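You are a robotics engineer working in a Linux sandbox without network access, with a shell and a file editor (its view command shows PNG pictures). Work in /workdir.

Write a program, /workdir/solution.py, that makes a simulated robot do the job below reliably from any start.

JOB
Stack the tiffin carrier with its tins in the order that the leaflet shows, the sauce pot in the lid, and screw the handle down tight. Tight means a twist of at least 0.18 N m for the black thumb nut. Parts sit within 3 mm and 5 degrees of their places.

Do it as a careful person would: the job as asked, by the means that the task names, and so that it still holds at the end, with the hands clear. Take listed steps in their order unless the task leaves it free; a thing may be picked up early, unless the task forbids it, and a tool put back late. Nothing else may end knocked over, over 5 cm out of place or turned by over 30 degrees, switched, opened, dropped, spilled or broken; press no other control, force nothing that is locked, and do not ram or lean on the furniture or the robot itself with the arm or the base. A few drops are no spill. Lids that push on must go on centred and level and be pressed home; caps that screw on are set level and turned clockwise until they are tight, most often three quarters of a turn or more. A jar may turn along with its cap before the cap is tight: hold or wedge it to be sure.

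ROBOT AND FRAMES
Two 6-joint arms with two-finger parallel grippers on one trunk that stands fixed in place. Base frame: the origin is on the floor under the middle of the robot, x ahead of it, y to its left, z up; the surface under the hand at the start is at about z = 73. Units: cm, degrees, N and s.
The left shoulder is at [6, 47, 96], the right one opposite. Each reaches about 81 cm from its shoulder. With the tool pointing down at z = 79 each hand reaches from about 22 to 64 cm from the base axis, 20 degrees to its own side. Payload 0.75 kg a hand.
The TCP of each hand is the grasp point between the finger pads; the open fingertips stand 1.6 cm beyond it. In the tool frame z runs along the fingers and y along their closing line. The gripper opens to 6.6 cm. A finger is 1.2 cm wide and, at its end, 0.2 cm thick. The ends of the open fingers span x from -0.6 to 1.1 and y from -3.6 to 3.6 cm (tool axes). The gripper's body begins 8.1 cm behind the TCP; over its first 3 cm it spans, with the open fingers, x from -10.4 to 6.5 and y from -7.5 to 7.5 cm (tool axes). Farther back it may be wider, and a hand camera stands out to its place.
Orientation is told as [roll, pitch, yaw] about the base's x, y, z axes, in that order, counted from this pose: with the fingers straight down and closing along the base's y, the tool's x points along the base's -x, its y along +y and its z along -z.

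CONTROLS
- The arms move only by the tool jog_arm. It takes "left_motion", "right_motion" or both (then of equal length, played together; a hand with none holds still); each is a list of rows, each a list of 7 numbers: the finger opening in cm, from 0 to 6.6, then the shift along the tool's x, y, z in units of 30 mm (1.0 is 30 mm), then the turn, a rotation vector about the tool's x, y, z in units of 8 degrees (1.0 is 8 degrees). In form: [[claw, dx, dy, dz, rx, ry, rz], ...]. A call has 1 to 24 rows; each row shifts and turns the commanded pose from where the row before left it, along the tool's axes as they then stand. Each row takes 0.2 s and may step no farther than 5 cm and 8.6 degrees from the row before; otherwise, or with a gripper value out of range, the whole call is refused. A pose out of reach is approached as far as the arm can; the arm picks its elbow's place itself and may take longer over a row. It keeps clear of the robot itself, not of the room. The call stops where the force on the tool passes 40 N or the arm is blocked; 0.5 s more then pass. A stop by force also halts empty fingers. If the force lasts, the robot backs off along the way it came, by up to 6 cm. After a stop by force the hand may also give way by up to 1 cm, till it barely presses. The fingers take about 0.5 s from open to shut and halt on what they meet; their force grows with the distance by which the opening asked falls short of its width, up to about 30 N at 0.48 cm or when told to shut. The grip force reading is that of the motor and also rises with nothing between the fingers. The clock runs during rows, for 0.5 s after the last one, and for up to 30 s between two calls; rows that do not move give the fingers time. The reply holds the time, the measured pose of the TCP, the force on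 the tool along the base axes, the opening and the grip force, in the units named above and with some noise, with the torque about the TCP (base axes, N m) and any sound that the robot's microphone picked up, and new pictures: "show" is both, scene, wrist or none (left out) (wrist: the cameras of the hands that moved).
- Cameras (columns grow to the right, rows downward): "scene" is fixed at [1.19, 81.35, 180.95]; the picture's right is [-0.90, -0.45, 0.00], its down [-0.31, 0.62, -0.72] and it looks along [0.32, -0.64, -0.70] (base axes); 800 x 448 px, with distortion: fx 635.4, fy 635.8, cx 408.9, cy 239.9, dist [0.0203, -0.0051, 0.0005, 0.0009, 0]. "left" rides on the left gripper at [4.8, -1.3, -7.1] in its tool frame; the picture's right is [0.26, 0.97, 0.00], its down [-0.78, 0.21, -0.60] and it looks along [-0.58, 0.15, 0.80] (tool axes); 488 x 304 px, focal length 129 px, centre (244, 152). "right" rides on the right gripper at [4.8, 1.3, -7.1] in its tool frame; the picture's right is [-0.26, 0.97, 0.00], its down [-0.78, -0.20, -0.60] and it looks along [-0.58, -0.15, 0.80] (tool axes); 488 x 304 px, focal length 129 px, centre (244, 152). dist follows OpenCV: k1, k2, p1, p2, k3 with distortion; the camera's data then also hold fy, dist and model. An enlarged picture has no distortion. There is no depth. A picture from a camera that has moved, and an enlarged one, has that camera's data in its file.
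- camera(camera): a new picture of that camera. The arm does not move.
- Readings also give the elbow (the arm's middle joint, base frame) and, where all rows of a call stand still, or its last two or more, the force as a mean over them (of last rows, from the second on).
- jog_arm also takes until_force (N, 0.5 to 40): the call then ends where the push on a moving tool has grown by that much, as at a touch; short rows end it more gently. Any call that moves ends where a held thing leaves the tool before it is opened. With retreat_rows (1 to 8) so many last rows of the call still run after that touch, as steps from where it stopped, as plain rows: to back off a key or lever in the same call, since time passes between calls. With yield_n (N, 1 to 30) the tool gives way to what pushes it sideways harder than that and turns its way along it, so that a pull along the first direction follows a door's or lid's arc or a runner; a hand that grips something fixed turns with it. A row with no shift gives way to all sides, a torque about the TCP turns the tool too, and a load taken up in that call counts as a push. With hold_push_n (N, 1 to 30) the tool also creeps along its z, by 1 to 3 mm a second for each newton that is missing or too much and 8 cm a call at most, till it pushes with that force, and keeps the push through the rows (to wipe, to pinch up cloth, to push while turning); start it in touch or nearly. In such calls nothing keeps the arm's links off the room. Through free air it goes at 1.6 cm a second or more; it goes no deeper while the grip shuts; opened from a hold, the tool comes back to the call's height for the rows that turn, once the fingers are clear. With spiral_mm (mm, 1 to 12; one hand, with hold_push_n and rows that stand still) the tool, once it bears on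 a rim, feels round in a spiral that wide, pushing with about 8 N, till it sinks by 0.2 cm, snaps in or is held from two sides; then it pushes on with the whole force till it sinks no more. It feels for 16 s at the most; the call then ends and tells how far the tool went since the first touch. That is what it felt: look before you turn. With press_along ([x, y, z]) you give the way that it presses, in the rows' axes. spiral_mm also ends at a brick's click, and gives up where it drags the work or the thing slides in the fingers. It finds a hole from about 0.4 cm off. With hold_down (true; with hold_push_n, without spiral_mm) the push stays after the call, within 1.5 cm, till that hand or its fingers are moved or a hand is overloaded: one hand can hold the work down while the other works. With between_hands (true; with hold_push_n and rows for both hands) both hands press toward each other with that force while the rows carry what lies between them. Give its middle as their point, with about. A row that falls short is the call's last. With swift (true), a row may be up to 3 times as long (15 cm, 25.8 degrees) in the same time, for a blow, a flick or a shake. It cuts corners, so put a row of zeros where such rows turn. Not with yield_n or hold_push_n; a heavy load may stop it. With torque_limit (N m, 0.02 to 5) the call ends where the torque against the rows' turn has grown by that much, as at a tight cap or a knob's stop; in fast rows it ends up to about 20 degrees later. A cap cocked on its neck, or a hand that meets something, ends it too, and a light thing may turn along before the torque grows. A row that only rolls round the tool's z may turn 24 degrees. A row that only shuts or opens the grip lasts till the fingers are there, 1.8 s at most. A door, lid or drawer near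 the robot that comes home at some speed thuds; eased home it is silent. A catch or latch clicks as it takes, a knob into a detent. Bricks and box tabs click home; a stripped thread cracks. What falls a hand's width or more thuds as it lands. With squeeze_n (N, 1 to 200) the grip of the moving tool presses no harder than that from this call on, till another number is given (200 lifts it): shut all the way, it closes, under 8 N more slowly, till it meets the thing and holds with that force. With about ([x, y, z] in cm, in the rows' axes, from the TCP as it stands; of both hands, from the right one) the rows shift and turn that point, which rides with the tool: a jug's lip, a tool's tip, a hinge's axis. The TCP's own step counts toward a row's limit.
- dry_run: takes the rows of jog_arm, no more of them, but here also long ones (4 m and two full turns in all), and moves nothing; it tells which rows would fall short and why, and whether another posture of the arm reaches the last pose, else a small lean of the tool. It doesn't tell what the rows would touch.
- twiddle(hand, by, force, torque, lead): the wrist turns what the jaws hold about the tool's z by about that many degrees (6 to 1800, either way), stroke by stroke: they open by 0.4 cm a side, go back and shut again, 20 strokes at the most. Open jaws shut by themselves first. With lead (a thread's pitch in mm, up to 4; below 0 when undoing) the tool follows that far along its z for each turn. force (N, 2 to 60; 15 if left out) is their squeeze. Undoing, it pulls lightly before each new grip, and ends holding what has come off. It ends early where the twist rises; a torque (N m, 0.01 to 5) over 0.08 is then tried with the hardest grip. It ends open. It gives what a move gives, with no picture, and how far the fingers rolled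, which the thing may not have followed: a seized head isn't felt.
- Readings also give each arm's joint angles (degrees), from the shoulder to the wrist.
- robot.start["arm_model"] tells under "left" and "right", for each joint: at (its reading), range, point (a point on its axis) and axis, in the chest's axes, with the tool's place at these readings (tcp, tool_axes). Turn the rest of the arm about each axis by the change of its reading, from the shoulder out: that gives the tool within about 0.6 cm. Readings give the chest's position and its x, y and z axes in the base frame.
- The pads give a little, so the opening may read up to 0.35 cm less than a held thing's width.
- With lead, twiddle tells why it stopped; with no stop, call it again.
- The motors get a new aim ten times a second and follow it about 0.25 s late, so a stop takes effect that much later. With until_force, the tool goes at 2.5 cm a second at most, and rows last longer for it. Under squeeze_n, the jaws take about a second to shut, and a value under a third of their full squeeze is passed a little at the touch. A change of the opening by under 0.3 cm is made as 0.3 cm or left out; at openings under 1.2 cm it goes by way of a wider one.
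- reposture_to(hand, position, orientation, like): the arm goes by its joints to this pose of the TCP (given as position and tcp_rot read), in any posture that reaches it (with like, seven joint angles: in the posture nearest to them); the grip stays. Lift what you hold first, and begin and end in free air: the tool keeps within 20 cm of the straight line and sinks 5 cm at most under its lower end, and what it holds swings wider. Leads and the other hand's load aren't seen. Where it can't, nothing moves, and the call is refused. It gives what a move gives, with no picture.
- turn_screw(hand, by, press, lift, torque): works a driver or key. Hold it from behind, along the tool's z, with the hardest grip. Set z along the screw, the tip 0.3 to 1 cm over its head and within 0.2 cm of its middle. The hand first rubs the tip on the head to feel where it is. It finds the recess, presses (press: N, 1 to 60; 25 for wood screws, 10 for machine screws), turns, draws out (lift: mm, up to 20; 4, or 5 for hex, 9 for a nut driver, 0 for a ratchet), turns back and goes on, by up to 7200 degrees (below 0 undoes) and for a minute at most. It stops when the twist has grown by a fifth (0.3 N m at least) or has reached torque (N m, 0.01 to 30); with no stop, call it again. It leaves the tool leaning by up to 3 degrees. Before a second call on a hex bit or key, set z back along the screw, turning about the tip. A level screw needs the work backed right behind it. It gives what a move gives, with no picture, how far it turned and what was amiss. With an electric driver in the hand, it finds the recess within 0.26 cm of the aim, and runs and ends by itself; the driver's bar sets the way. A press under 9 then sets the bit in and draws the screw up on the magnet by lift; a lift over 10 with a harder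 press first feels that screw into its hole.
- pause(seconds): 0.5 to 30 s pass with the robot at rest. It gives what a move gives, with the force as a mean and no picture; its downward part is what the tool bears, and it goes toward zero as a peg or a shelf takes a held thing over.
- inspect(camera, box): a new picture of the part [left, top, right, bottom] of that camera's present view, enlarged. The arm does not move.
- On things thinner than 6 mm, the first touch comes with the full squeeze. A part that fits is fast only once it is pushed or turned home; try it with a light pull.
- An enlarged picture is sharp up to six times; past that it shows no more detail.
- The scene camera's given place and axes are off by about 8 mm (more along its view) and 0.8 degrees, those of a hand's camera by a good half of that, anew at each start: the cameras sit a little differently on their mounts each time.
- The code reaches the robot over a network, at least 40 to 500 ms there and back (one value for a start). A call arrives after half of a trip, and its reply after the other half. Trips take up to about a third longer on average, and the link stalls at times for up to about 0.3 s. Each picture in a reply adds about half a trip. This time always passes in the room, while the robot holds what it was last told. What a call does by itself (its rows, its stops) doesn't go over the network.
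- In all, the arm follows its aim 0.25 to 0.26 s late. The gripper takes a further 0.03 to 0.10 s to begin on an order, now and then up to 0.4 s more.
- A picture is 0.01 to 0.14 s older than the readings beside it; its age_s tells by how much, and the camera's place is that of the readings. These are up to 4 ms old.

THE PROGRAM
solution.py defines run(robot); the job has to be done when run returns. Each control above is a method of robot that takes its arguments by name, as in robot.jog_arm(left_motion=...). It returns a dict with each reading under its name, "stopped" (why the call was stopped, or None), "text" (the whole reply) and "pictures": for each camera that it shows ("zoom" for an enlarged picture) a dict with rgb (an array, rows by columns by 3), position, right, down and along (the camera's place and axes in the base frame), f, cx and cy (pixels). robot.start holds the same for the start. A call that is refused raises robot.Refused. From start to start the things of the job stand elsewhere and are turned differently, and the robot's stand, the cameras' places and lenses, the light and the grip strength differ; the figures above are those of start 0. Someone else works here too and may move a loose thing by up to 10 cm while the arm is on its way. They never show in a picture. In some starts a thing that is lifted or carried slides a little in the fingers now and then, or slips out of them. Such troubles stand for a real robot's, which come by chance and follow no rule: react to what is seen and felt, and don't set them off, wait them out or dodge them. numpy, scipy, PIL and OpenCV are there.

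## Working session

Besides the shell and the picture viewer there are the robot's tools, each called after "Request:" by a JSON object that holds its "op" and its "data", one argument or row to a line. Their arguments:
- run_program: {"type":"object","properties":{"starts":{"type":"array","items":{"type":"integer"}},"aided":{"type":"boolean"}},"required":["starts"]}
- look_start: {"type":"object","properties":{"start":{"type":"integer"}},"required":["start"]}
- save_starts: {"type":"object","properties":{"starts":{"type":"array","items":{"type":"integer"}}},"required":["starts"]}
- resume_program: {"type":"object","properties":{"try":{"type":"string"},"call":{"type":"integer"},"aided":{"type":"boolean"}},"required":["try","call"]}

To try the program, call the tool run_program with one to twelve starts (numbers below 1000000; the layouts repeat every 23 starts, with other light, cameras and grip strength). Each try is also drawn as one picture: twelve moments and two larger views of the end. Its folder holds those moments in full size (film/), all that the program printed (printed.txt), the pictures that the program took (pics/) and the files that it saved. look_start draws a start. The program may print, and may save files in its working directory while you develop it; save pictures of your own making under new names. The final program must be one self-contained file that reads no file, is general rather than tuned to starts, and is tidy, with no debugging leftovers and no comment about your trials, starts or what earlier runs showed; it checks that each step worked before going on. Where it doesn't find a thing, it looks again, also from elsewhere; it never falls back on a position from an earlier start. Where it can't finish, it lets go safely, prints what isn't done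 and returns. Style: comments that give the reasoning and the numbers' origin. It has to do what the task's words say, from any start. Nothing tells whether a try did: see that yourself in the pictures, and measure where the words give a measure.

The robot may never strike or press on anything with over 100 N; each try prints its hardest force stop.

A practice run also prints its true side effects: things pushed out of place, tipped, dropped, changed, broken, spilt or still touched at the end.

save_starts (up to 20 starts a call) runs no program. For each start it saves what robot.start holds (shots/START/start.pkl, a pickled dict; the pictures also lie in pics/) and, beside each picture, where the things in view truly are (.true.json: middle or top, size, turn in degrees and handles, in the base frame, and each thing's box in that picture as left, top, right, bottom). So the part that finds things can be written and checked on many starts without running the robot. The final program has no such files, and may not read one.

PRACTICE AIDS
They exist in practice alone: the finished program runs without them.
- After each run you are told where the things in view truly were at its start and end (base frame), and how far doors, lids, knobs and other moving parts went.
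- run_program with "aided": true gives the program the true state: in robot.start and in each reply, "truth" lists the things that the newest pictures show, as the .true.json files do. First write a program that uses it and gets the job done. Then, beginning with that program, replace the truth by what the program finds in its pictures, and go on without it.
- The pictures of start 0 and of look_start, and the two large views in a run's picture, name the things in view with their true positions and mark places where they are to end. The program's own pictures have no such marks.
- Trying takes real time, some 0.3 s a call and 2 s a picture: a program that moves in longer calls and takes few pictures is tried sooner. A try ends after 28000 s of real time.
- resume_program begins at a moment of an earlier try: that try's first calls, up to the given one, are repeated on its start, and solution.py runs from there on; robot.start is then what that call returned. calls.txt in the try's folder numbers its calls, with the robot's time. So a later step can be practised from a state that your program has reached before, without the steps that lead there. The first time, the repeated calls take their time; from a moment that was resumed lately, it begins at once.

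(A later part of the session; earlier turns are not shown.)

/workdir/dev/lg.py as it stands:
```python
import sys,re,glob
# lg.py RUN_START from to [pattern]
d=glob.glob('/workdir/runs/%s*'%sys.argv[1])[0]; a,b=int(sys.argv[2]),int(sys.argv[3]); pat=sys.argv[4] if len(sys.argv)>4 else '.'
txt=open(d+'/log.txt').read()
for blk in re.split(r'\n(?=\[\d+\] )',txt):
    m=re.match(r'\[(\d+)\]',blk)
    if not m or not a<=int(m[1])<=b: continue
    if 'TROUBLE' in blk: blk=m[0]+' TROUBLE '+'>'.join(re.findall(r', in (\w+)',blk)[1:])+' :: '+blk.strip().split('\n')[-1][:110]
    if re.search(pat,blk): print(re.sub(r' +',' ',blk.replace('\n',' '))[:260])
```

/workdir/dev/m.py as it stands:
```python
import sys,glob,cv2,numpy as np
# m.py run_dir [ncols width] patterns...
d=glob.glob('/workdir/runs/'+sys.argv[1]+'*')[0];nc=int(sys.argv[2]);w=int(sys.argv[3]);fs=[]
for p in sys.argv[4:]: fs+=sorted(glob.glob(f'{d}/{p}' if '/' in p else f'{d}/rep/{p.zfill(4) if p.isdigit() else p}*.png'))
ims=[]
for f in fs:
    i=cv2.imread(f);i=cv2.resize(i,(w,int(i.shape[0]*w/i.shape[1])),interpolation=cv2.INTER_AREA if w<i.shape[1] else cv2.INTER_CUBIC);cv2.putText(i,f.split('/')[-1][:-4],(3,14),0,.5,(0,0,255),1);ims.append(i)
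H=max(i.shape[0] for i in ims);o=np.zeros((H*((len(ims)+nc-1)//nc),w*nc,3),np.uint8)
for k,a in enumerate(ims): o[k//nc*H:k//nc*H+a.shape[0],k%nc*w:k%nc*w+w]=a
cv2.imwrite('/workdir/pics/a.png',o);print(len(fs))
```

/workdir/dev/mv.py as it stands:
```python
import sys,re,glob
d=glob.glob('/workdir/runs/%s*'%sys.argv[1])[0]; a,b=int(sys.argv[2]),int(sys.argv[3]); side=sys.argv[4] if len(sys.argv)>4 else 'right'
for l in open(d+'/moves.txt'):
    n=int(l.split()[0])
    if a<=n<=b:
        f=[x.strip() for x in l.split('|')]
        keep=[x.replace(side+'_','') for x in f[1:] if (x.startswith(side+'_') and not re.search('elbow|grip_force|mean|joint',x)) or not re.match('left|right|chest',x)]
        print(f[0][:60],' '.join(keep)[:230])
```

```bash
cd /workdir; python dev/lg.py 052_start122 913 946 | cut -c1-170 | grep -v "look\|whole"; python dev/mv.py 052_start122 913 940 right | cut -c1-170; python dev/m.py 052_start122 4 488 092 093; python dev/lg.py 052_start122 711 740 | cut -c1-170 | grep -v "look\|whole"; python dev/mv.py 052_start122 711 730 right | cut -c1-170
```

```text
[913] pot [0.946236559139785]
[917] track nut 1 0.95 [1.39 1.41 1.4 ] [-0.02 -0.01 0.02 0.15 -0.16 0.59]
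[917] hold 0.96 0.37 34.57
[923] track nut 1 0.98 [1.43 1.45 1.41] [-0.03 -0.01 0.05 -0.26 0.4 0.18]
[924] zooms [0.95 0.79] [ 41.89 -14.44 73.8 ] h121.6 t0.0 [0.02 1.67 8.06] 0.4
[925] trimmed [0.05 0.26 8.96]
[926] plunged [-0.06 -0.39 -2.79]
[932] track nut 1 0.92 [1.33 1.32 1.32] [-0.04 -0.01 0.04 0.31 -2.52 -0.1 ]
[933] zooms [0.88 0.8 ] [ 41.99 -14.5 73.75] h121.5 t0.7 [ -0.17 0.14 -10.87] 0.75
[938] caught [0.87 0.74 0.86 0.87 0.35 0.35] [ 41.64 -14.57 90.09] h122.6 t22.4
[943] zooms [0.73 0.77 0.64] [ 41.84 -14.51 73.79] h121.7 t0.1 [ -0.74 2.49 -19.8 -0.73 1.23 -19.35] 24.48
[943] sits handle [-0.74 2.49 5.2 -0.73 1.23 5.65] 24.48
[946] pot [0.8888888888888888]
[946] SAVED installed pot
914 jog_arm time: 1360.9 position: [38.12, -8.55, 95.92] tcp_rot: [0.3, 0.9, 80.2] ft_force: [0.5, 1.7, 2.8] ft_torque: [-0.05, 0.16, 0.01] finger_gap: 2.42
918 jog_arm time: 1364.5 position: [38.04, -8.5, 95.36] tcp_rot: [0.5, 0.8, 80.2] ft_force: [1.9, 0.8, 2.9] ft_torque: [-0.13, 0.06, -0.01] finger_gap: 2.42
919 jog_arm time: 1365.6 position: [37.87, -8.7, 94.88] tcp_rot: [1.0, 1.6, 80.6] ft_force: [-1.9, -4.2, -0.8] ft_torque: [0.08, -0.08, 0.0] finger_gap: 2.42
920 jog_arm time: 1366.5 position: [37.96, -8.51, 95.13] tcp_rot: [0.6, 1.0, 80.6] ft_force: [1.1, 1.5, -3.0] ft_torque: [-0.07, 0.05, 0.0] finger_gap: 2.42
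925 jog_arm time: 1371.2 position: [37.96, -8.55, 95.4] tcp_rot: [0.5, 1.0, 80.6] ft_force: [1.0, 0.8, -0.4] ft_torque: [0.14, -0.06, -0.03] finger_gap: 2.42
926 jog_arm time: 1372.2 position: [37.97, -8.57, 94.23] tcp_rot: [1.1, 2.2, 80.7] ft_force: [-1.3, -0.7, 0.9] ft_torque: [-0.08, 0.06, -0.01] finger_gap: 2.42
927 jog_arm time: 1374.2 position: [37.94, -8.66, 93.99] tcp_rot: [-2.0, 2.3, 11.0] ft_force: [-0.5, -0.9, 0.9] ft_torque: [-0.03, -0.03, 0.07] finger_gap: 2.42
928 jog_arm time: 1376.1 position: [37.98, -8.63, 93.95] tcp_rot: [1.4, 2.5, 80.2] ft_force: [1.2, 0.2, 0.8] ft_torque: [-0.03, 0.01, 0.0] finger_gap: 2.42
929 jog_arm time: 1377.5 position: [38.0, -8.65, 93.41] tcp_rot: [1.3, 2.4, 80.3] ft_force: [2.8, 2.1, 2.5] ft_torque: [-0.1, 0.12, -0.04] finger_gap: 2.42
934 jog_arm time: 1383.1 position: [37.96, -8.74, 93.17] tcp_rot: [1.3, 2.6, 80.3] ft_force: [2.7, 3.5, 1.2] ft_torque: [-0.08, 0.14, -0.01] finger_gap: 3.43
935 jog_arm time: 1384.5 position: [37.93, -8.71, 96.46] tcp_rot: [1.4, 2.8, 80.3] ft_force: [0.3, 0.3, -3.6] ft_torque: [0.13, -0.03, 0.03] finger_gap: 3.43
[711] gauge 0.9 [ 42.08 -14.53 73.8 ] h120.9 t0.0 [-0.49 0.27 6.85]
[713] take nut [ 0.01 -0.03 -0.04 -0.3 0.08 -0.01] [1.2 1.1 2. ]
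[716] pull [-0.1 -0.6 -3.5]
[717] pull [ 0.7 0.6 -3. ]
[718] pull [ 0.5 1.5 -2.9]
[719] pull [ 0.6 0.1 -2.5]
[720] pull [ 0.1 1.1 -3.4]
[721] pull [-0.1 0.8 -2.3]
[722] pull [-1. -1. -2.9]
[725] TROUBLE fit_next>bed>uncover>take_off>pull_free>g>observe>track :: <run_path>.Lost: the nut 1 is not where it was
[736] caught [0.92 0.91] [37.92 -8.39 90.92] h105.4 t1.0
[740] zooms [0.78 0.92] [ 41.88 -14.58 73.8 ] h121.5 t0.1 [ 4.52 -13.09 0.9 ] 0.61
[740] sits pot [ 4.52 -13.09 11.9 ] 0.61
712 jog_arm time: 1064.1 position: [38.33, -8.58, 94.94] tcp_rot: [-0.8, -0.3, -100.0] ft_force: [-0.9, -2.3, 0.5] ft_torque: [0.05, -0.05, -0.01] finger_gap: 3.79
713 jog_arm time: 1065.7 position: [38.24, -8.58, 93.44] tcp_rot: [-0.7, -0.2, -100.0] ft_force: [1.2, 1.1, 2.0] ft_torque: [-0.08, 0.16, -0.01] finger_gap: 3.79
714 jog_arm time: 1067.2 position: [38.25, -8.58, 93.41] tcp_rot: [-0.7, -0.2, -100.1] ft_force: [-0.6, -1.0, 5.1] ft_torque: [-0.04, 0.16, -0.01] finger_gap: 2.42
715 jog_arm time: 1070.0 position: [36.64, -7.35, 93.56] tcp_rot: [0.2, 1.3, -5.2] ft_force: [3.9, 5.1, 1.3] ft_torque: [-0.08, 0.15, 0.02] finger_gap: 0.0 stopped in row
716 jog_arm time: 1071.2 position: [36.61, -7.5, 93.89] tcp_rot: [-0.2, 1.5, -5.4] ft_force: [-0.1, -0.6, -3.5] ft_torque: [0.14, -0.05, -0.02] finger_gap: 0.0
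717 jog_arm time: 1072.3 position: [36.6, -7.52, 94.07] tcp_rot: [-0.3, 1.6, -5.4] ft_force: [0.7, 0.6, -3.0] ft_torque: [0.16, -0.04, -0.02] finger_gap: 0.0
718 jog_arm time: 1073.5 position: [36.63, -7.51, 94.49] tcp_rot: [-0.3, 1.6, -5.4] ft_force: [0.5, 1.5, -2.9] ft_torque: [0.15, -0.07, -0.02] finger_gap: 0.0
719 jog_arm time: 1074.8 position: [36.65, -7.49, 94.84] tcp_rot: [-0.3, 1.6, -5.4] ft_force: [0.6, 0.1, -2.5] ft_torque: [0.16, -0.06, -0.01] finger_gap: 0.0
720 jog_arm time: 1076.0 position: [36.66, -7.49, 95.1] tcp_rot: [-0.4, 1.6, -5.4] ft_force: [0.1, 1.1, -3.4] ft_torque: [0.13, -0.06, -0.03] finger_gap: 0.0
721 jog_arm time: 1077.2 position: [36.7, -7.53, 95.45] tcp_rot: [-0.4, 1.6, -5.4] ft_force: [-0.1, 0.8, -2.3] ft_torque: [0.15, -0.07, 0.03] finger_gap: 0.0
722 jog_arm time: 1078.5 position: [36.71, -7.49, 95.86] tcp_rot: [-0.5, 1.6, -5.4] ft_force: [-1.0, -1.0, -2.9] ft_torque: [0.15, -0.06, -0.03] finger_gap: 0.0
726 jog_arm time: 1081.5 position: [36.7, -7.53, 96.11] tcp_rot: [-0.5, 1.6, -5.4] ft_force: [-0.2, -1.5, -2.3] ft_torque: [0.1, -0.03, -0.02] finger_gap: 0.0
727 jog_arm time: 1083.3 position: [36.71, -7.52, 96.16] tcp_rot: [-0.4, 1.6, -5.4] ft_force: [-0.6, 0.4, -2.6] ft_torque: [0.15, -0.04, 0.02] finger_gap: 0.0
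728 jog_arm time: 1085.0 position: [36.74, -7.5, 96.21] tcp_rot: [-0.4, 1.5, -5.4] ft_force: [-0.6, -0.9, -2.7] ft_torque: [0.15, -0.07, 0.01] finger_gap: 0.0
729 jog_arm time: 1086.4 position: [36.75, -7.49, 96.25] tcp_rot: [-0.4, 1.5, -5.4] ft_force: [-1.3, 0.2, -2.2] ft_torque: [0.08, -0.02, -0.01] finger_gap: 0.0
730 jog_arm time: 1087.8 position: [36.76, -7.47, 96.3] tcp_rot: [-0.3, 1.5, -5.4] ft_force: [-0.8, -0.1, -1.5] ft_torque: [0.05, 0.01, 0.02] finger_gap: 1.01Traceback (most recent call last):
  File "/workdir/dev/m.py", line 8, in <module>
    H=max(i.shape[0] for i in ims);o=np.zeros((H*((len(ims)+nc-1)//nc),w*nc,3),np.uint8)
ValueError: max() iterable argument is empty
```

View /workdir/pics/a.png

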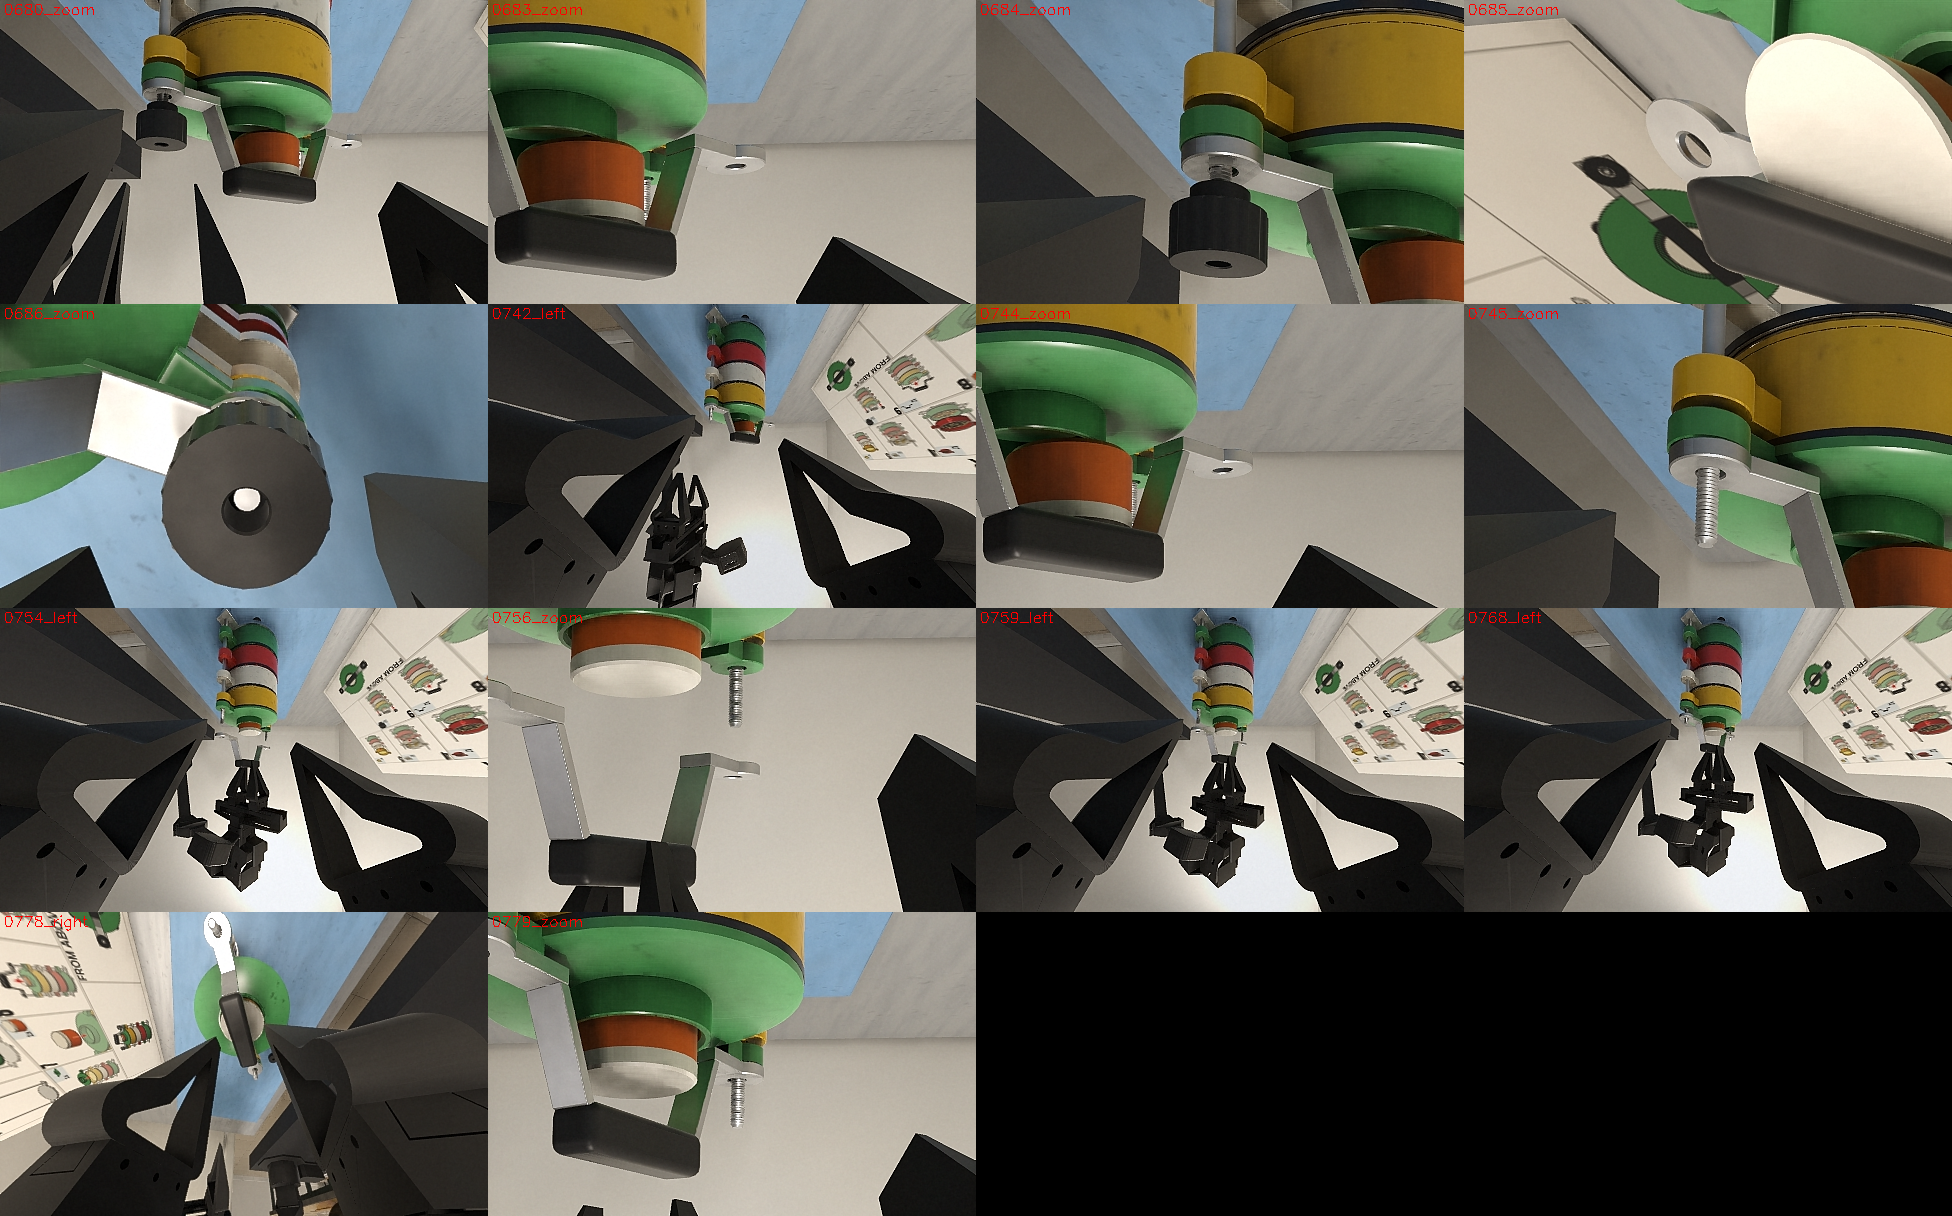

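```bash
cd /workdir && ls src && wc -l src/*.py && grep -n "def take_off" -A70 src/*.py | head -150
```

```text
1_geometry.py
2_kinematics.py
3_shapes.py
4_pictures.py
5_world.py
6_finding.py
7_arm.py
8_room.py
9a_scout.py
9b_plans.py
9c_worker.py
9d_fitter.py
9e_nuts.py
9f_job.py
   102 src/1_geometry.py
    95 src/2_kinematics.py
   220 src/3_shapes.py
   138 src/4_pictures.py
   206 src/5_world.py
   168 src/6_finding.py
   165 src/7_arm.py
   114 src/8_room.py
   247 src/9a_scout.py
   158 src/9b_plans.py
   107 src/9c_worker.py
   372 src/9d_fitter.py
   160 src/9e_nuts.py
   163 src/9f_job.py
  2415 total
src/9e_nuts.py:90:    def take_off(self, nut):
src/9e_nuts.py-91-        """Undoes a nut, a stroke at a time, and lifts it off."""
src/9e_nuts.py-92-        arm, seat = self.right, self.seat[nut.name]
src/9e_nuts.py-93-        self.travel(arm, self.over_nut(nut.pose, 3))
src/9e_nuts.py-94-        for _ in range(16):
src/9e_nuts.py-95-            arm.roll(STROKE)
src/9e_nuts.py-96-            height = self.gauge(nut, seat)
src/9e_nuts.py-97-            self.take_nut(nut.pose)
src/9e_nuts.py-98-            arm.roll(-STROKE, 13)
src/9e_nuts.py-99-            if height > THREAD - PITCH and self.pull_free(nut, seat):
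src/9e_nuts.py-100-                return
src/9e_nuts.py-101-            self.let_go_of_nut()
src/9e_nuts.py-102-        raise Trouble(f"{nut.name} does not come off")
src/9e_nuts.py-103-
src/9e_nuts.py-104-    def pull_free(self, nut, seat):
src/9e_nuts.py-105-        """Lifts a nut off its rod. One that still holds would lift the carrier, and is let down again."""
src/9e_nuts.py-106-        arm, start, place = self.right, self.right.tool, nut.place
src/9e_nuts.py-107-        nut.place = Place(inv(start) @ nut.pose, HELD, arm)
src/9e_nuts.py-108-        for _ in range(8):
src/9e_nuts.py-109-            arm.move(shift(z=.4) @ arm.tool, .2)
src/9e_nuts.py-110-            debug("pull", arm.force)
src/9e_nuts.py-111-            if arm.force[2] < -HOLDING:
src/9e_nuts.py-112-                break
src/9e_nuts.py-113-            if self.offsets(nut, seat)[0, 2] > seat.entry + .5:
src/9e_nuts.py-114-                if self.observe(nut, seat, touched=True, zoomed=True)[0, 2] > seat.entry:
src/9e_nuts.py-115-                    return True
src/9e_nuts.py-116-                break
src/9e_nuts.py-117-        arm.settle(start, .15, 2, .2)
src/9e_nuts.py-118-        nut.place = place
src/9e_nuts.py-119-        return False
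src/9e_nuts.py-120-
src/9e_nuts.py-121-    def twist(self, turn):
src/9e_nuts.py-122-        """Turns the wrist a little, and reads its twist at rest."""
src/9e_nuts.py-123-        self.right.send([self.right.aim @ turn_z(turn)] * 4)
src/9e_nuts.py-124-        return self.right.reply["right_ft_torque"][2]
src/9e_nuts.py-125-
src/9e_nuts.py-126-    def stroke(self, drag):
src/9e_nuts.py-127-        """Turns a nut in small steps, and returns the twist reached. Single readings stray, so two make one.
src/9e_nuts.py-128-
src/9e_nuts.py-129-        The stroke ends early where the twist stays high without rising, as when the carrier
src/9e_nuts.py-130-        turns along, and where the fingers close further, as they do when they walk off the nut.
src/9e_nuts.py-131-        """
src/9e_nuts.py-132-        arm, twists, best, gap = self.right, [0.], 0., self.right.gap
src/9e_nuts.py-133-        while (arm.joints(arm.aim)[5] < STROKE and best < TIGHT and np.sum(np.greater(twists, ENOUGH)) < 8
src/9e_nuts.py-134-               and arm.gap > gap - .13):
src/9e_nuts.py-135-            twists.append(self.twist(8 if twists[-1] < .1 else 4) - drag)
src/9e_nuts.py-136-            best = max(best, np.mean(twists[-2:]))
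src/9e_nuts.py-137-        debug("twists", drag, np.array(twists), arm.force, arm.gap)
src/9e_nuts.py-138-        self.twist(-2)      # unwinds the wrist, so that it doesn't jump as the fingers open
src/9e_nuts.py-139-        return best
src/9e_nuts.py-140-
src/9e_nuts.py-141-    def tighten(self, seat):
src/9e_nuts.py-142-        """Tightens a nut that is near the handle, and returns the twist that it has borne."""
src/9e_nuts.py-143-        arm, frame = self.right, self.frame
src/9e_nuts.py-144-        arm.claw = 3.8
src/9e_nuts.py-145-        self.travel(arm, self.over_nut(frame.pose @ seat.pose, 3.5))
src/9e_nuts.py-146-        self.watch()
src/9e_nuts.py-147-        self.confirm(frame, self.left.picture())
src/9e_nuts.py-148-        for _ in range(8):
src/9e_nuts.py-149-            arm.roll(-STROKE)
src/9e_nuts.py-150-            drag = np.mean([self.twist(2) for _ in range(4)])       # the wrist's own friction, in the air
src/9e_nuts.py-151-            zooms = [zoom for whole in self.look(False) for zoom in self.close_ups(whole, frame.pose @ seat.pose, seat)]
src/9e_nuts.py-152-            self.world.refine(zooms, [frame], (.2, .1), .3)
src/9e_nuts.py-153-            debug("tighten", pp(frame.pose))
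src/9e_nuts.py-154-            self.take_nut(frame.pose @ seat.pose)
src/9e_nuts.py-155-            twist = self.stroke(drag)
src/9e_nuts.py-156-            self.let_go_of_nut()
src/9e_nuts.py-157-            stayed = self.confirm(frame, self.left.picture())
src/9e_nuts.py-158-            if twist >= (TIGHT if stayed else ENOUGH):
src/9e_nuts.py-159-                return twist
src/9e_nuts.py-160-        raise Trouble("a nut does not come tight")
```

```bash
cd /workdir && cat src/1_geometry.py src/2_kinematics.py src/3_shapes.py
```

```text
"""Stacks the tiffin carrier as the leaflet shows and screws its handle down."""
import collections
import contextlib
import copy
import functools
import itertools

import cv2
import numpy as np
from scipy import fft
from scipy.spatial.transform import Rotation


class Trouble(Exception):
    """A step did not work; the text says which."""


# ---------------------------------------------------------------------------
# Geometry. Poses are 4 x 4 matrices; units are cm and degrees throughout.
# ---------------------------------------------------------------------------

RAD = np.pi / 180
UP = np.array([0., 0., 1.])


def shift(x=0., y=0., z=0.):
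    pose = np.eye(4)
    pose[:3, 3] = x, y, z
    return pose


def _turn(degrees, i, j):
    pose = np.eye(4)
    pose[i, i] = pose[j, j] = np.cos(degrees * RAD)
    pose[j, i] = np.sin(degrees * RAD)
    pose[i, j] = -pose[j, i]
    return pose


def turn_x(degrees):
    return _turn(degrees, 1, 2)


def turn_y(degrees):
    return _turn(degrees, 2, 0)


def turn_z(degrees):
    return _turn(degrees, 0, 1)


def inv(pose):
    out = np.eye(4)
    out[:3, :3] = pose[:3, :3].T
    out[:3, 3] = -out[:3, :3] @ pose[:3, 3]
    return out


def carry(pose, points):
    return np.asarray(points, float) @ pose[:3, :3].T + pose[:3, 3]


def from_vector(v):
    """The pose of six numbers: a shift and a rotation vector."""
    pose = shift(*v[:3])
    pose[:3, :3] = cv2.Rodrigues(np.asarray(v[3:], float) * RAD)[0]
    return pose


def to_vector(pose):
    return np.r_[pose[:3, 3], Rotation.from_matrix(pose[:3, :3]).as_rotvec() / RAD]


def twists(pose, points, axes):
    """How `pose` moves, in its own axes, per degree about each axis through each point."""
    linear = np.cross(axes, pose[:3, 3] - points) * RAD
    return np.c_[linear @ pose[:3, :3], axes @ pose[:3, :3]].T


def frame_twists(pose, frame):
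    """How `pose` moves, in its own axes, per shift and turn in the axes of `frame`."""
    slides = np.r_[pose[:3, :3].T @ frame[:3, :3], np.zeros((3, 3))]
    return np.c_[slides, twists(pose, frame[:3, 3], frame[:3, :3].T)]


def heading(pose):
    return np.arctan2(pose[1, 0], pose[0, 0]) / RAD


def tilt(pose):
    return np.arccos(np.clip(pose[2, 2], -1, 1)) / RAD


def upright(pose):
    return shift(*pose[:3, 3]) @ turn_z(heading(pose))


def apart(a, b):
    """The distance between two poses as seen from above."""
    return np.linalg.norm(a[:2, 3] - b[:2, 3])


# ---------------------------------------------------------------------------
# The arms' kinematics
# ---------------------------------------------------------------------------

DOWN = np.diag([-1., 1., -1., 1.])      # the tool's axes at roll = pitch = yaw = 0
FLANGE = turn_y(-90) @ DOWN
# Link lengths from the robot's arm_model: the elbow lies 30 above and 6 ahead
# of the shoulder, the wrist 30 beyond the elbow, the TCP 20 beyond the wrist.
UPPER, CRANK, FOREARM, HAND = 30., 6., 30., 20.
# The joints' ranges less a margin. The elbow and the wrist also stay 14
# degrees from straight, where a small step of the tool is a large one of a joint.
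JOINT_LOW = np.array([-120., -95., 25., -165., 14., -168.])
JOINT_HIGH = np.array([120., 66., 170., 165., 120., 168.])


class Linkage:
    """An arm as its readings tell it, and the errors that put it elsewhere."""

    # Expected errors: six joint zeros (mostly in the wrist), the shoulder's place,
    # and the camera's place and aim on its mount, as the robot's data give them.
    SPREAD = np.array([.6, .6, .6, 2., 1.5, 2.3] + [.4] * 3 + [.4] * 3 + [.5] * 3)

    def __init__(self, shoulder, mount):
        self.shoulder = np.asarray(shoulder, float)
        self.mount = mount
        self.errors, self._cache = np.zeros(15), {}

    def chain(self, q):
        """The tool's pose at joint angles q, with a point on each joint's axis and that axis."""
        waist = shift(*self.shoulder) @ turn_z(q[0]) @ turn_y(q[1])
        elbow = waist @ shift(CRANK, 0, UPPER) @ turn_y(q[2] - 90)
        wrist = elbow @ shift(FOREARM) @ turn_x(q[3]) @ turn_y(q[4])
        tool = wrist @ turn_x(q[5]) @ shift(HAND) @ FLANGE
        points = np.array([f[:3, 3] for f in (waist, waist, elbow, wrist, wrist, wrist)])
        axes = np.array([UP, waist[:3, 1], elbow[:3, 1], elbow[:3, 0], wrist[:3, 1], wrist[:3, 0]])
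        return tool, points, axes

    def forward(self, q):
        return self.chain(q)[0]

    def joints(self, tool):
        """Joint angles for a tool pose, elbow up; beyond reach, those of the straight arm."""
        flange = tool[:3, :3] @ FLANGE[:3, :3].T
        wrist = tool[:3, 3] - HAND * flange[:, 0] - self.shoulder
        upper, crank = np.hypot(UPPER, CRANK), np.arctan2(CRANK, UPPER)
        span = np.clip(np.linalg.norm(wrist), 2., upper + FOREARM - 1e-6)
        rise = np.arctan2(wrist[2], np.hypot(wrist[0], wrist[1]))
        rise += np.arccos((upper ** 2 + span ** 2 - FOREARM ** 2) / (2 * upper * span))
        bend = np.arccos((span ** 2 - upper ** 2 - FOREARM ** 2) / (2 * upper * FOREARM))
        q = np.array([np.arctan2(wrist[1], wrist[0]), np.pi / 2 - rise - crank, bend + crank]) / RAD
        m = (turn_z(q[0]) @ turn_y(q[1] + q[2] - 90))[:3, :3].T @ flange
        return np.r_[q, np.arctan2(m[1, 0], -m[2, 0]) / RAD, np.arccos(np.clip(m[0, 0], -1, 1)) / RAD,
                     np.arctan2(m[0, 1], m[0, 2]) / RAD]

    def slack(self, tool):
        """Degrees between a tool pose and the nearest joint limit; below 0 it is out of reach."""
        q = self.joints(tool)
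        return min((q - JOINT_LOW).min(), (JOINT_HIGH - q).min())

    def _real(self, read):
        key = read.tobytes() + self.errors.tobytes()
        if key not in self._cache:
            q = self.joints(read)
            tool, points, axes = self.chain(q + self.errors[:6])
            if len(self._cache) > 500:
                self._cache.clear()
            self._cache[key] = shift(*self.errors[6:9]) @ tool @ inv(self.forward(q)) @ read, points, axes
        return self._cache[key]

    def true(self, read):
        """Where the tool really is when it reads so."""
        return self._real(read)[0]

    def as_read(self, true):
        """What the tool reads when it really is there."""
        read = true
        for _ in range(3):
            read = read @ inv(self.true(read)) @ true
        return read

    def ease(self, true):
        """The slack with which the tool gets to a real pose."""
        too_far = np.linalg.norm(carry(true, [0, 0, -HAND]) - self.shoulder) > 63
        return -99. if too_far or self.slack(true) < -20 else self.slack(self.as_read(true))

    def lens(self):
        """The camera's real pose in the tool's frame."""
        return self.mount @ from_vector(self.errors[9:])

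    def error_twists(self, pose, read):
        """How something at `pose` that rides on the tool moves with the first nine errors."""
        _, points, axes = self._real(read)
        return np.c_[twists(pose, points, axes), frame_twists(pose, np.eye(4))[:, :3]]


# ---------------------------------------------------------------------------
# The parts' shapes. Sizes were measured in close-up pictures. Each part's
# origin is the middle of its underside, and x runs through its ears.
# ---------------------------------------------------------------------------

def _between(start, step, low, high):
    """Where the lines start + t * step enter and leave the span from low to high."""
    step = np.where(np.abs(step) < 1e-9, 1e-9, step)
    a, b = (low - start) / step, (high - start) / step
    return np.minimum(a, b), np.maximum(a, b)


def _within(start, step, radius):
    """Where the lines start + t * step enter and leave a cylinder round the z axis."""
    a = (step[:, :2] ** 2).sum(1) + 1e-12
    b = (start[:, :2] * step[:, :2]).sum(1)
    square = b * b - a * ((start[:, :2] ** 2).sum(1) - radius ** 2)
    root = np.sqrt(np.maximum(square, 0))
    return np.where(square > 0, (-b - root) / a, 9.), np.where(square > 0, (-b + root) / a, -9.)


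class Cylinder:
    """Upright, perhaps bored. `edges` names what counts: top, its far side, bottom, sides, hole, hole underneath."""

    def __init__(self, radius, low, high, x=0., bore=0., edges="tbsh"):
        self.radius, self.low, self.high, self.bore, self.edges = radius, low, high, bore, edges
        self.foot = np.array([x, 0., 0.])

    def lines(self, eye, step):
        """Points on the edges, about `step` apart, and the edges' directions there."""
        x, y, _ = eye - self.foot
        for key, radius, z in (("t", self.radius, self.high), ("f", self.radius, self.high),
                               ("b", self.radius, self.low), ("h", self.bore, self.high), ("u", self.bore, self.low)):
            if key in self.edges and radius:
                a = np.linspace(0, 2 * np.pi, int(6 + 2 * np.pi * radius / step), endpoint=False)
                a = a[x * np.cos(a) + y * np.sin(a) < radius] if key == "f" else a
                yield (self.foot + np.c_[radius * np.cos(a), radius * np.sin(a), np.full_like(a, z)],
                       np.c_[-np.sin(a), np.cos(a), 0 * a])
        if "s" in self.edges and np.hypot(x, y) > self.radius:
            z = np.linspace(self.low, self.high, int(4 + (self.high - self.low) / step))[1:-1]
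            for side in (1, -1):
                a = np.arctan2(y, x) + side * np.arccos(self.radius / np.hypot(x, y))
                yield (self.foot + self.radius * np.array([np.cos(a), np.sin(a), 0]) + np.outer(z, UP),
                       np.tile(UP, (len(z), 1)))

    def hides(self, points, eye, grow):
        start, step = points - self.foot, eye - points
        enter, leave = _between(start[:, 2], step[:, 2], self.low - grow, self.high + grow)
        a, b = _within(start, step, self.radius + grow)
        enter, leave = np.maximum(np.maximum(enter, a), 0), np.minimum(np.minimum(leave, b), 1)
        a, b = _within(start, step, self.bore - grow) if self.bore > max(grow, 0) else (9., -9.)
        return (enter < leave) & ((enter < a) | (leave > b))

    def distance(self, points):
        r = np.linalg.norm(points[:, :2] - self.foot[:2], axis=1)
        side = np.maximum(r - self.radius, self.bore - r if self.bore else -9.)
        end = np.maximum(self.low - points[:, 2], points[:, 2] - self.high)
        return np.hypot(np.maximum(side, 0), np.maximum(end, 0))

    def moved(self, x, z):
        return Cylinder(self.radius, self.low + z, self.high + z, self.foot[0] + x, self.bore, self.edges)

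    def skin(self):
        """Points on the side and the top, a centimetre apart at the most."""
        rings = [(self.radius, z) for z in np.linspace(self.low, self.high, int(2 + self.high - self.low))]
        rings += [(radius, self.high) for radius in np.arange(self.radius - 1, self.bore, -1)]
        return self.foot + [[radius * np.cos(a), radius * np.sin(a), z] for radius, z in rings
                            for a in np.linspace(0, 2 * np.pi, int(2 + 7 * radius), endpoint=False)]


class Block:
    """A box given by its spans in the frame `pose`. `edges` names the axes whose edges show."""

    def __init__(self, x, y, z, pose=np.eye(4), edges="xyz"):
        spans = np.array([x, y, z], float)
        self.pose = pose @ shift(*spans.mean(1))
        self.half, self.edges = np.abs(spans[:, 1] - spans[:, 0]) / 2, edges

    def lines(self, eye, step):
        for axis, a, b in itertools.product(range(3), (1, -1), (1, -1)):
            if "xyz"[axis] in self.edges:
                t = np.linspace(-1, 1, int(4 + 2 * self.half[axis] / step))[1:-1]
                points = np.roll(np.c_[t, np.full_like(t, a), np.full_like(t, b)], axis, 1) * self.half
                yield carry(self.pose, points), np.tile(self.pose[:3, axis], (len(t), 1))

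    def hides(self, points, eye, grow):
        start = carry(inv(self.pose), points)
        enter, leave = _between(start, carry(inv(self.pose), eye) - start, -self.half - grow, self.half + grow)
        return np.maximum(enter.max(1), 0) < np.minimum(leave.min(1), 1)

    def distance(self, points):
        return np.linalg.norm(np.maximum(np.abs(carry(inv(self.pose), points)) - self.half, 0), axis=1)

    def moved(self, x, z):
        return Block(*np.c_[-self.half, self.half], shift(x, 0, z) @ self.pose, self.edges)

    def skin(self, step=1.):
        grid = itertools.product(*(np.linspace(-h, h, int(2 + 2 * h / step)) for h in self.half))
        return carry(self.pose, list(grid))


class Bar(Block):
    """A block with rounded edges, of which only the silhouette shows."""

    def __init__(self, x, y, z, radius, pose=np.eye(4)):
        super().__init__(x, y, z, pose)
        self.radius = radius

    def lines(self, eye, step):
        for points, directions in Block(*np.c_[-self.half, self.half] + [self.radius, -self.radius]).lines(eye, step):
            normal = np.cross(directions[0], carry(inv(self.pose), eye) - points[0])
            normal *= np.sign(normal @ points[0]) / np.linalg.norm(normal)
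            if (normal * points[0] >= 0).all():
                yield carry(self.pose, points + self.radius * normal), directions @ self.pose[:3, :3].T

    def hides(self, points, eye, grow):
        return super().hides(points, eye, grow - .42 * self.radius)      # the largest box inside it

    def moved(self, x, z):
        return Bar(*np.c_[-self.half, self.half], self.radius, shift(x, 0, z) @ self.pose)


def outline(solids, eye, step, within=None):
    """The edge points of a shape that show from `eye`, with their directions."""
    found = [(p, d, np.full(len(p), i)) for i, solid in enumerate(solids) for p, d in solid.lines(eye, step)]
    points, directions, owner = (np.concatenate(column) for column in zip(*found))
    if within:
        keep = within(points)
        points, directions, owner = points[keep], directions[keep], owner[keep]
    keep = np.ones(len(points), bool)
    for i, solid in enumerate(solids):
        # Shrunk by 0.1 mm, a solid doesn't hide its own edges; where two solids meet there is no edge.
        keep &= ~solid.hides(points, eye, -.012) & ((owner == i) | (solid.distance(points) > .02))
    return points[keep], directions[keep]


BOARD_TOP = 73.8        # the table at 73, and 0.8 of board
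TABLE_TOP = 73.
ROD_X, ROD_TOP = 7.4, 18.5
RODS = np.array([[ROD_X, 0, 0], [-ROD_X, 0, 0]])
TIN_RADIUS, TIN_HEIGHT = 5.49, 3.6


def ears(low, high, root, edges="x"):
    return [solid for s in (1, -1) for solid in (
        Cylinder(1.095, low, high, x=s * ROD_X, bore=.368),
        Block((s * root, s * 6.8), (-.695, .695), (low, high), edges=edges))]


def handle_leg(s):
    return Block((-.2, .2), (-.69, .69), (.1, 4.3), pose=shift(s * 4.62, 0, .2) @ turn_y(-s * 23.3), edges="z")


SHAPES = {
    "board": [Block((-44, 44), (-17, 17), (0, .8), edges="xy")],
    "frame": [Cylinder(.3, .7, ROD_TOP, x=x, edges="ts") for x in RODS[:, 0]]
             + [Cylinder(5.6, .4, .8, edges="t"), Block((-8.5, 8.5), (-1.1, 1.1), (.4, .8), edges="xy")],
    "tin": [Cylinder(TIN_RADIUS, .2, TIN_HEIGHT, bore=5.2, edges="fbs"), Cylinder(5.25, 0, 2., edges="")]
           + ears(2.28, 3.3, 5.4),
    "lid": [Cylinder(5.59, .12, .42), Cylinder(2.6, .3, 1.6, bore=2.27, edges="tsh")] + ears(.13, .9, 5.42, "xy"),
    "pot": [Cylinder(2., 0, 1, edges="b"), Cylinder(2.2, .21, 2.2, edges="bs"), Cylinder(2.225, 2.1, 2.62, edges="fb")],
    "handle": [Bar((-3.25, 3.25), (-.85, .85), (3.65, 5.2), .3), handle_leg(1), handle_leg(-1)] + ears(0, .41, 4.5),
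    "nut": [Cylinder(1.28, .6, 2., bore=.35), Cylinder(.78, 0, .7, bore=.49, edges="bsu")],
}

# How the parts can rest on a level plane, in each of their postures. The handle
# lies on the rims of its ears and on its grip, which is 5 mm thinner.
UPRIGHT, LYING, INVERTED = range(3)
RESTS = {kind: [shift()] for kind in SHAPES}
RESTS["nut"] += [shift(-1.3, 0, 1.3) @ turn_y(90), shift(z=2) @ turn_y(180)]
RESTS["handle"] += [shift(z=1.1) @ turn_x(93)]
ROUND = ("pot", "nut")


def posture(kind, pose):
    return min(round(tilt(pose) / 90), len(RESTS[kind]) - 1)


def roll_to(direction):
    """The turn of a lying nut about its axis that makes a direction its underside."""
    return turn_z(np.arctan2(direction[1], direction[0]) / RAD)


# A finger, as two convex pieces in the tool's frame with y counted from its pad:
# the tip's size is in the robot's data, the rest was measured in the hand's pictures.
FINGER = [np.array([[x, y, z] for x, thick, z in piece for y in (0, thick)]) for piece in (
    [(1.1, .25, 1.6), (-.6, .25, 1.6), (1.9, 1.7, -3.5), (-3., 1.7, -6.)],
    [(1.8, 2., -3.), (2.9, 2.2, -3.8), (3.3, 2.2, -5.), (3.1, 2.2, -8.1), (-3., 2.2, -8.1), (-3., 2.2, -6.)])]


def fingers(gap):
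    return [(piece + [0, gap / 2, 0]) * [1, side, 1] for piece in FINGER for side in (1, -1)]


@functools.lru_cache(None)
def hand_blocks(gap, side):
    """The hand as blocks in the tool's frame: the fingers in slices, their rail, motor and both cameras."""
    blocks = [Block((-2.8, 2.8), (-7.5, 7.5), (-11.2, -8.1)), Block((-3.2, 3.2), (-3.6, 3.6), (-23, -11)),
              Block((-10.4, -2), (-2.4, 2.4), (-13.5, -8.4)), Block((3, 6.5), (side * -.4, side * 3), (-10, -6.5))]
    for x, thick, z in (((-.8, 1.2), .45, (1.6, .9)), ((-1.3, 1.5), .85, (.9, -.5)),
                        ((-2.1, 1.9), 1.55, (-.5, -3)), ((-3, 3.3), 2.2, (-3, -8.1))):
        blocks += [Block(x, (s * gap / 2, s * (gap / 2 + thick)), z) for s in (1, -1)]
    return tuple(blocks)


@functools.lru_cache(None)
def skin(solids):
    return np.vstack([solid.skin() for solid in solids])


@functools.lru_cache(None)
def corners(blocks):
    return np.vstack([block.skin(99) for block in blocks])


@functools.lru_cache(None)
def bounds(solids):
    return Block(*np.c_[skin(solids).min(0) - .1, skin(solids).max(0) + .1])
```

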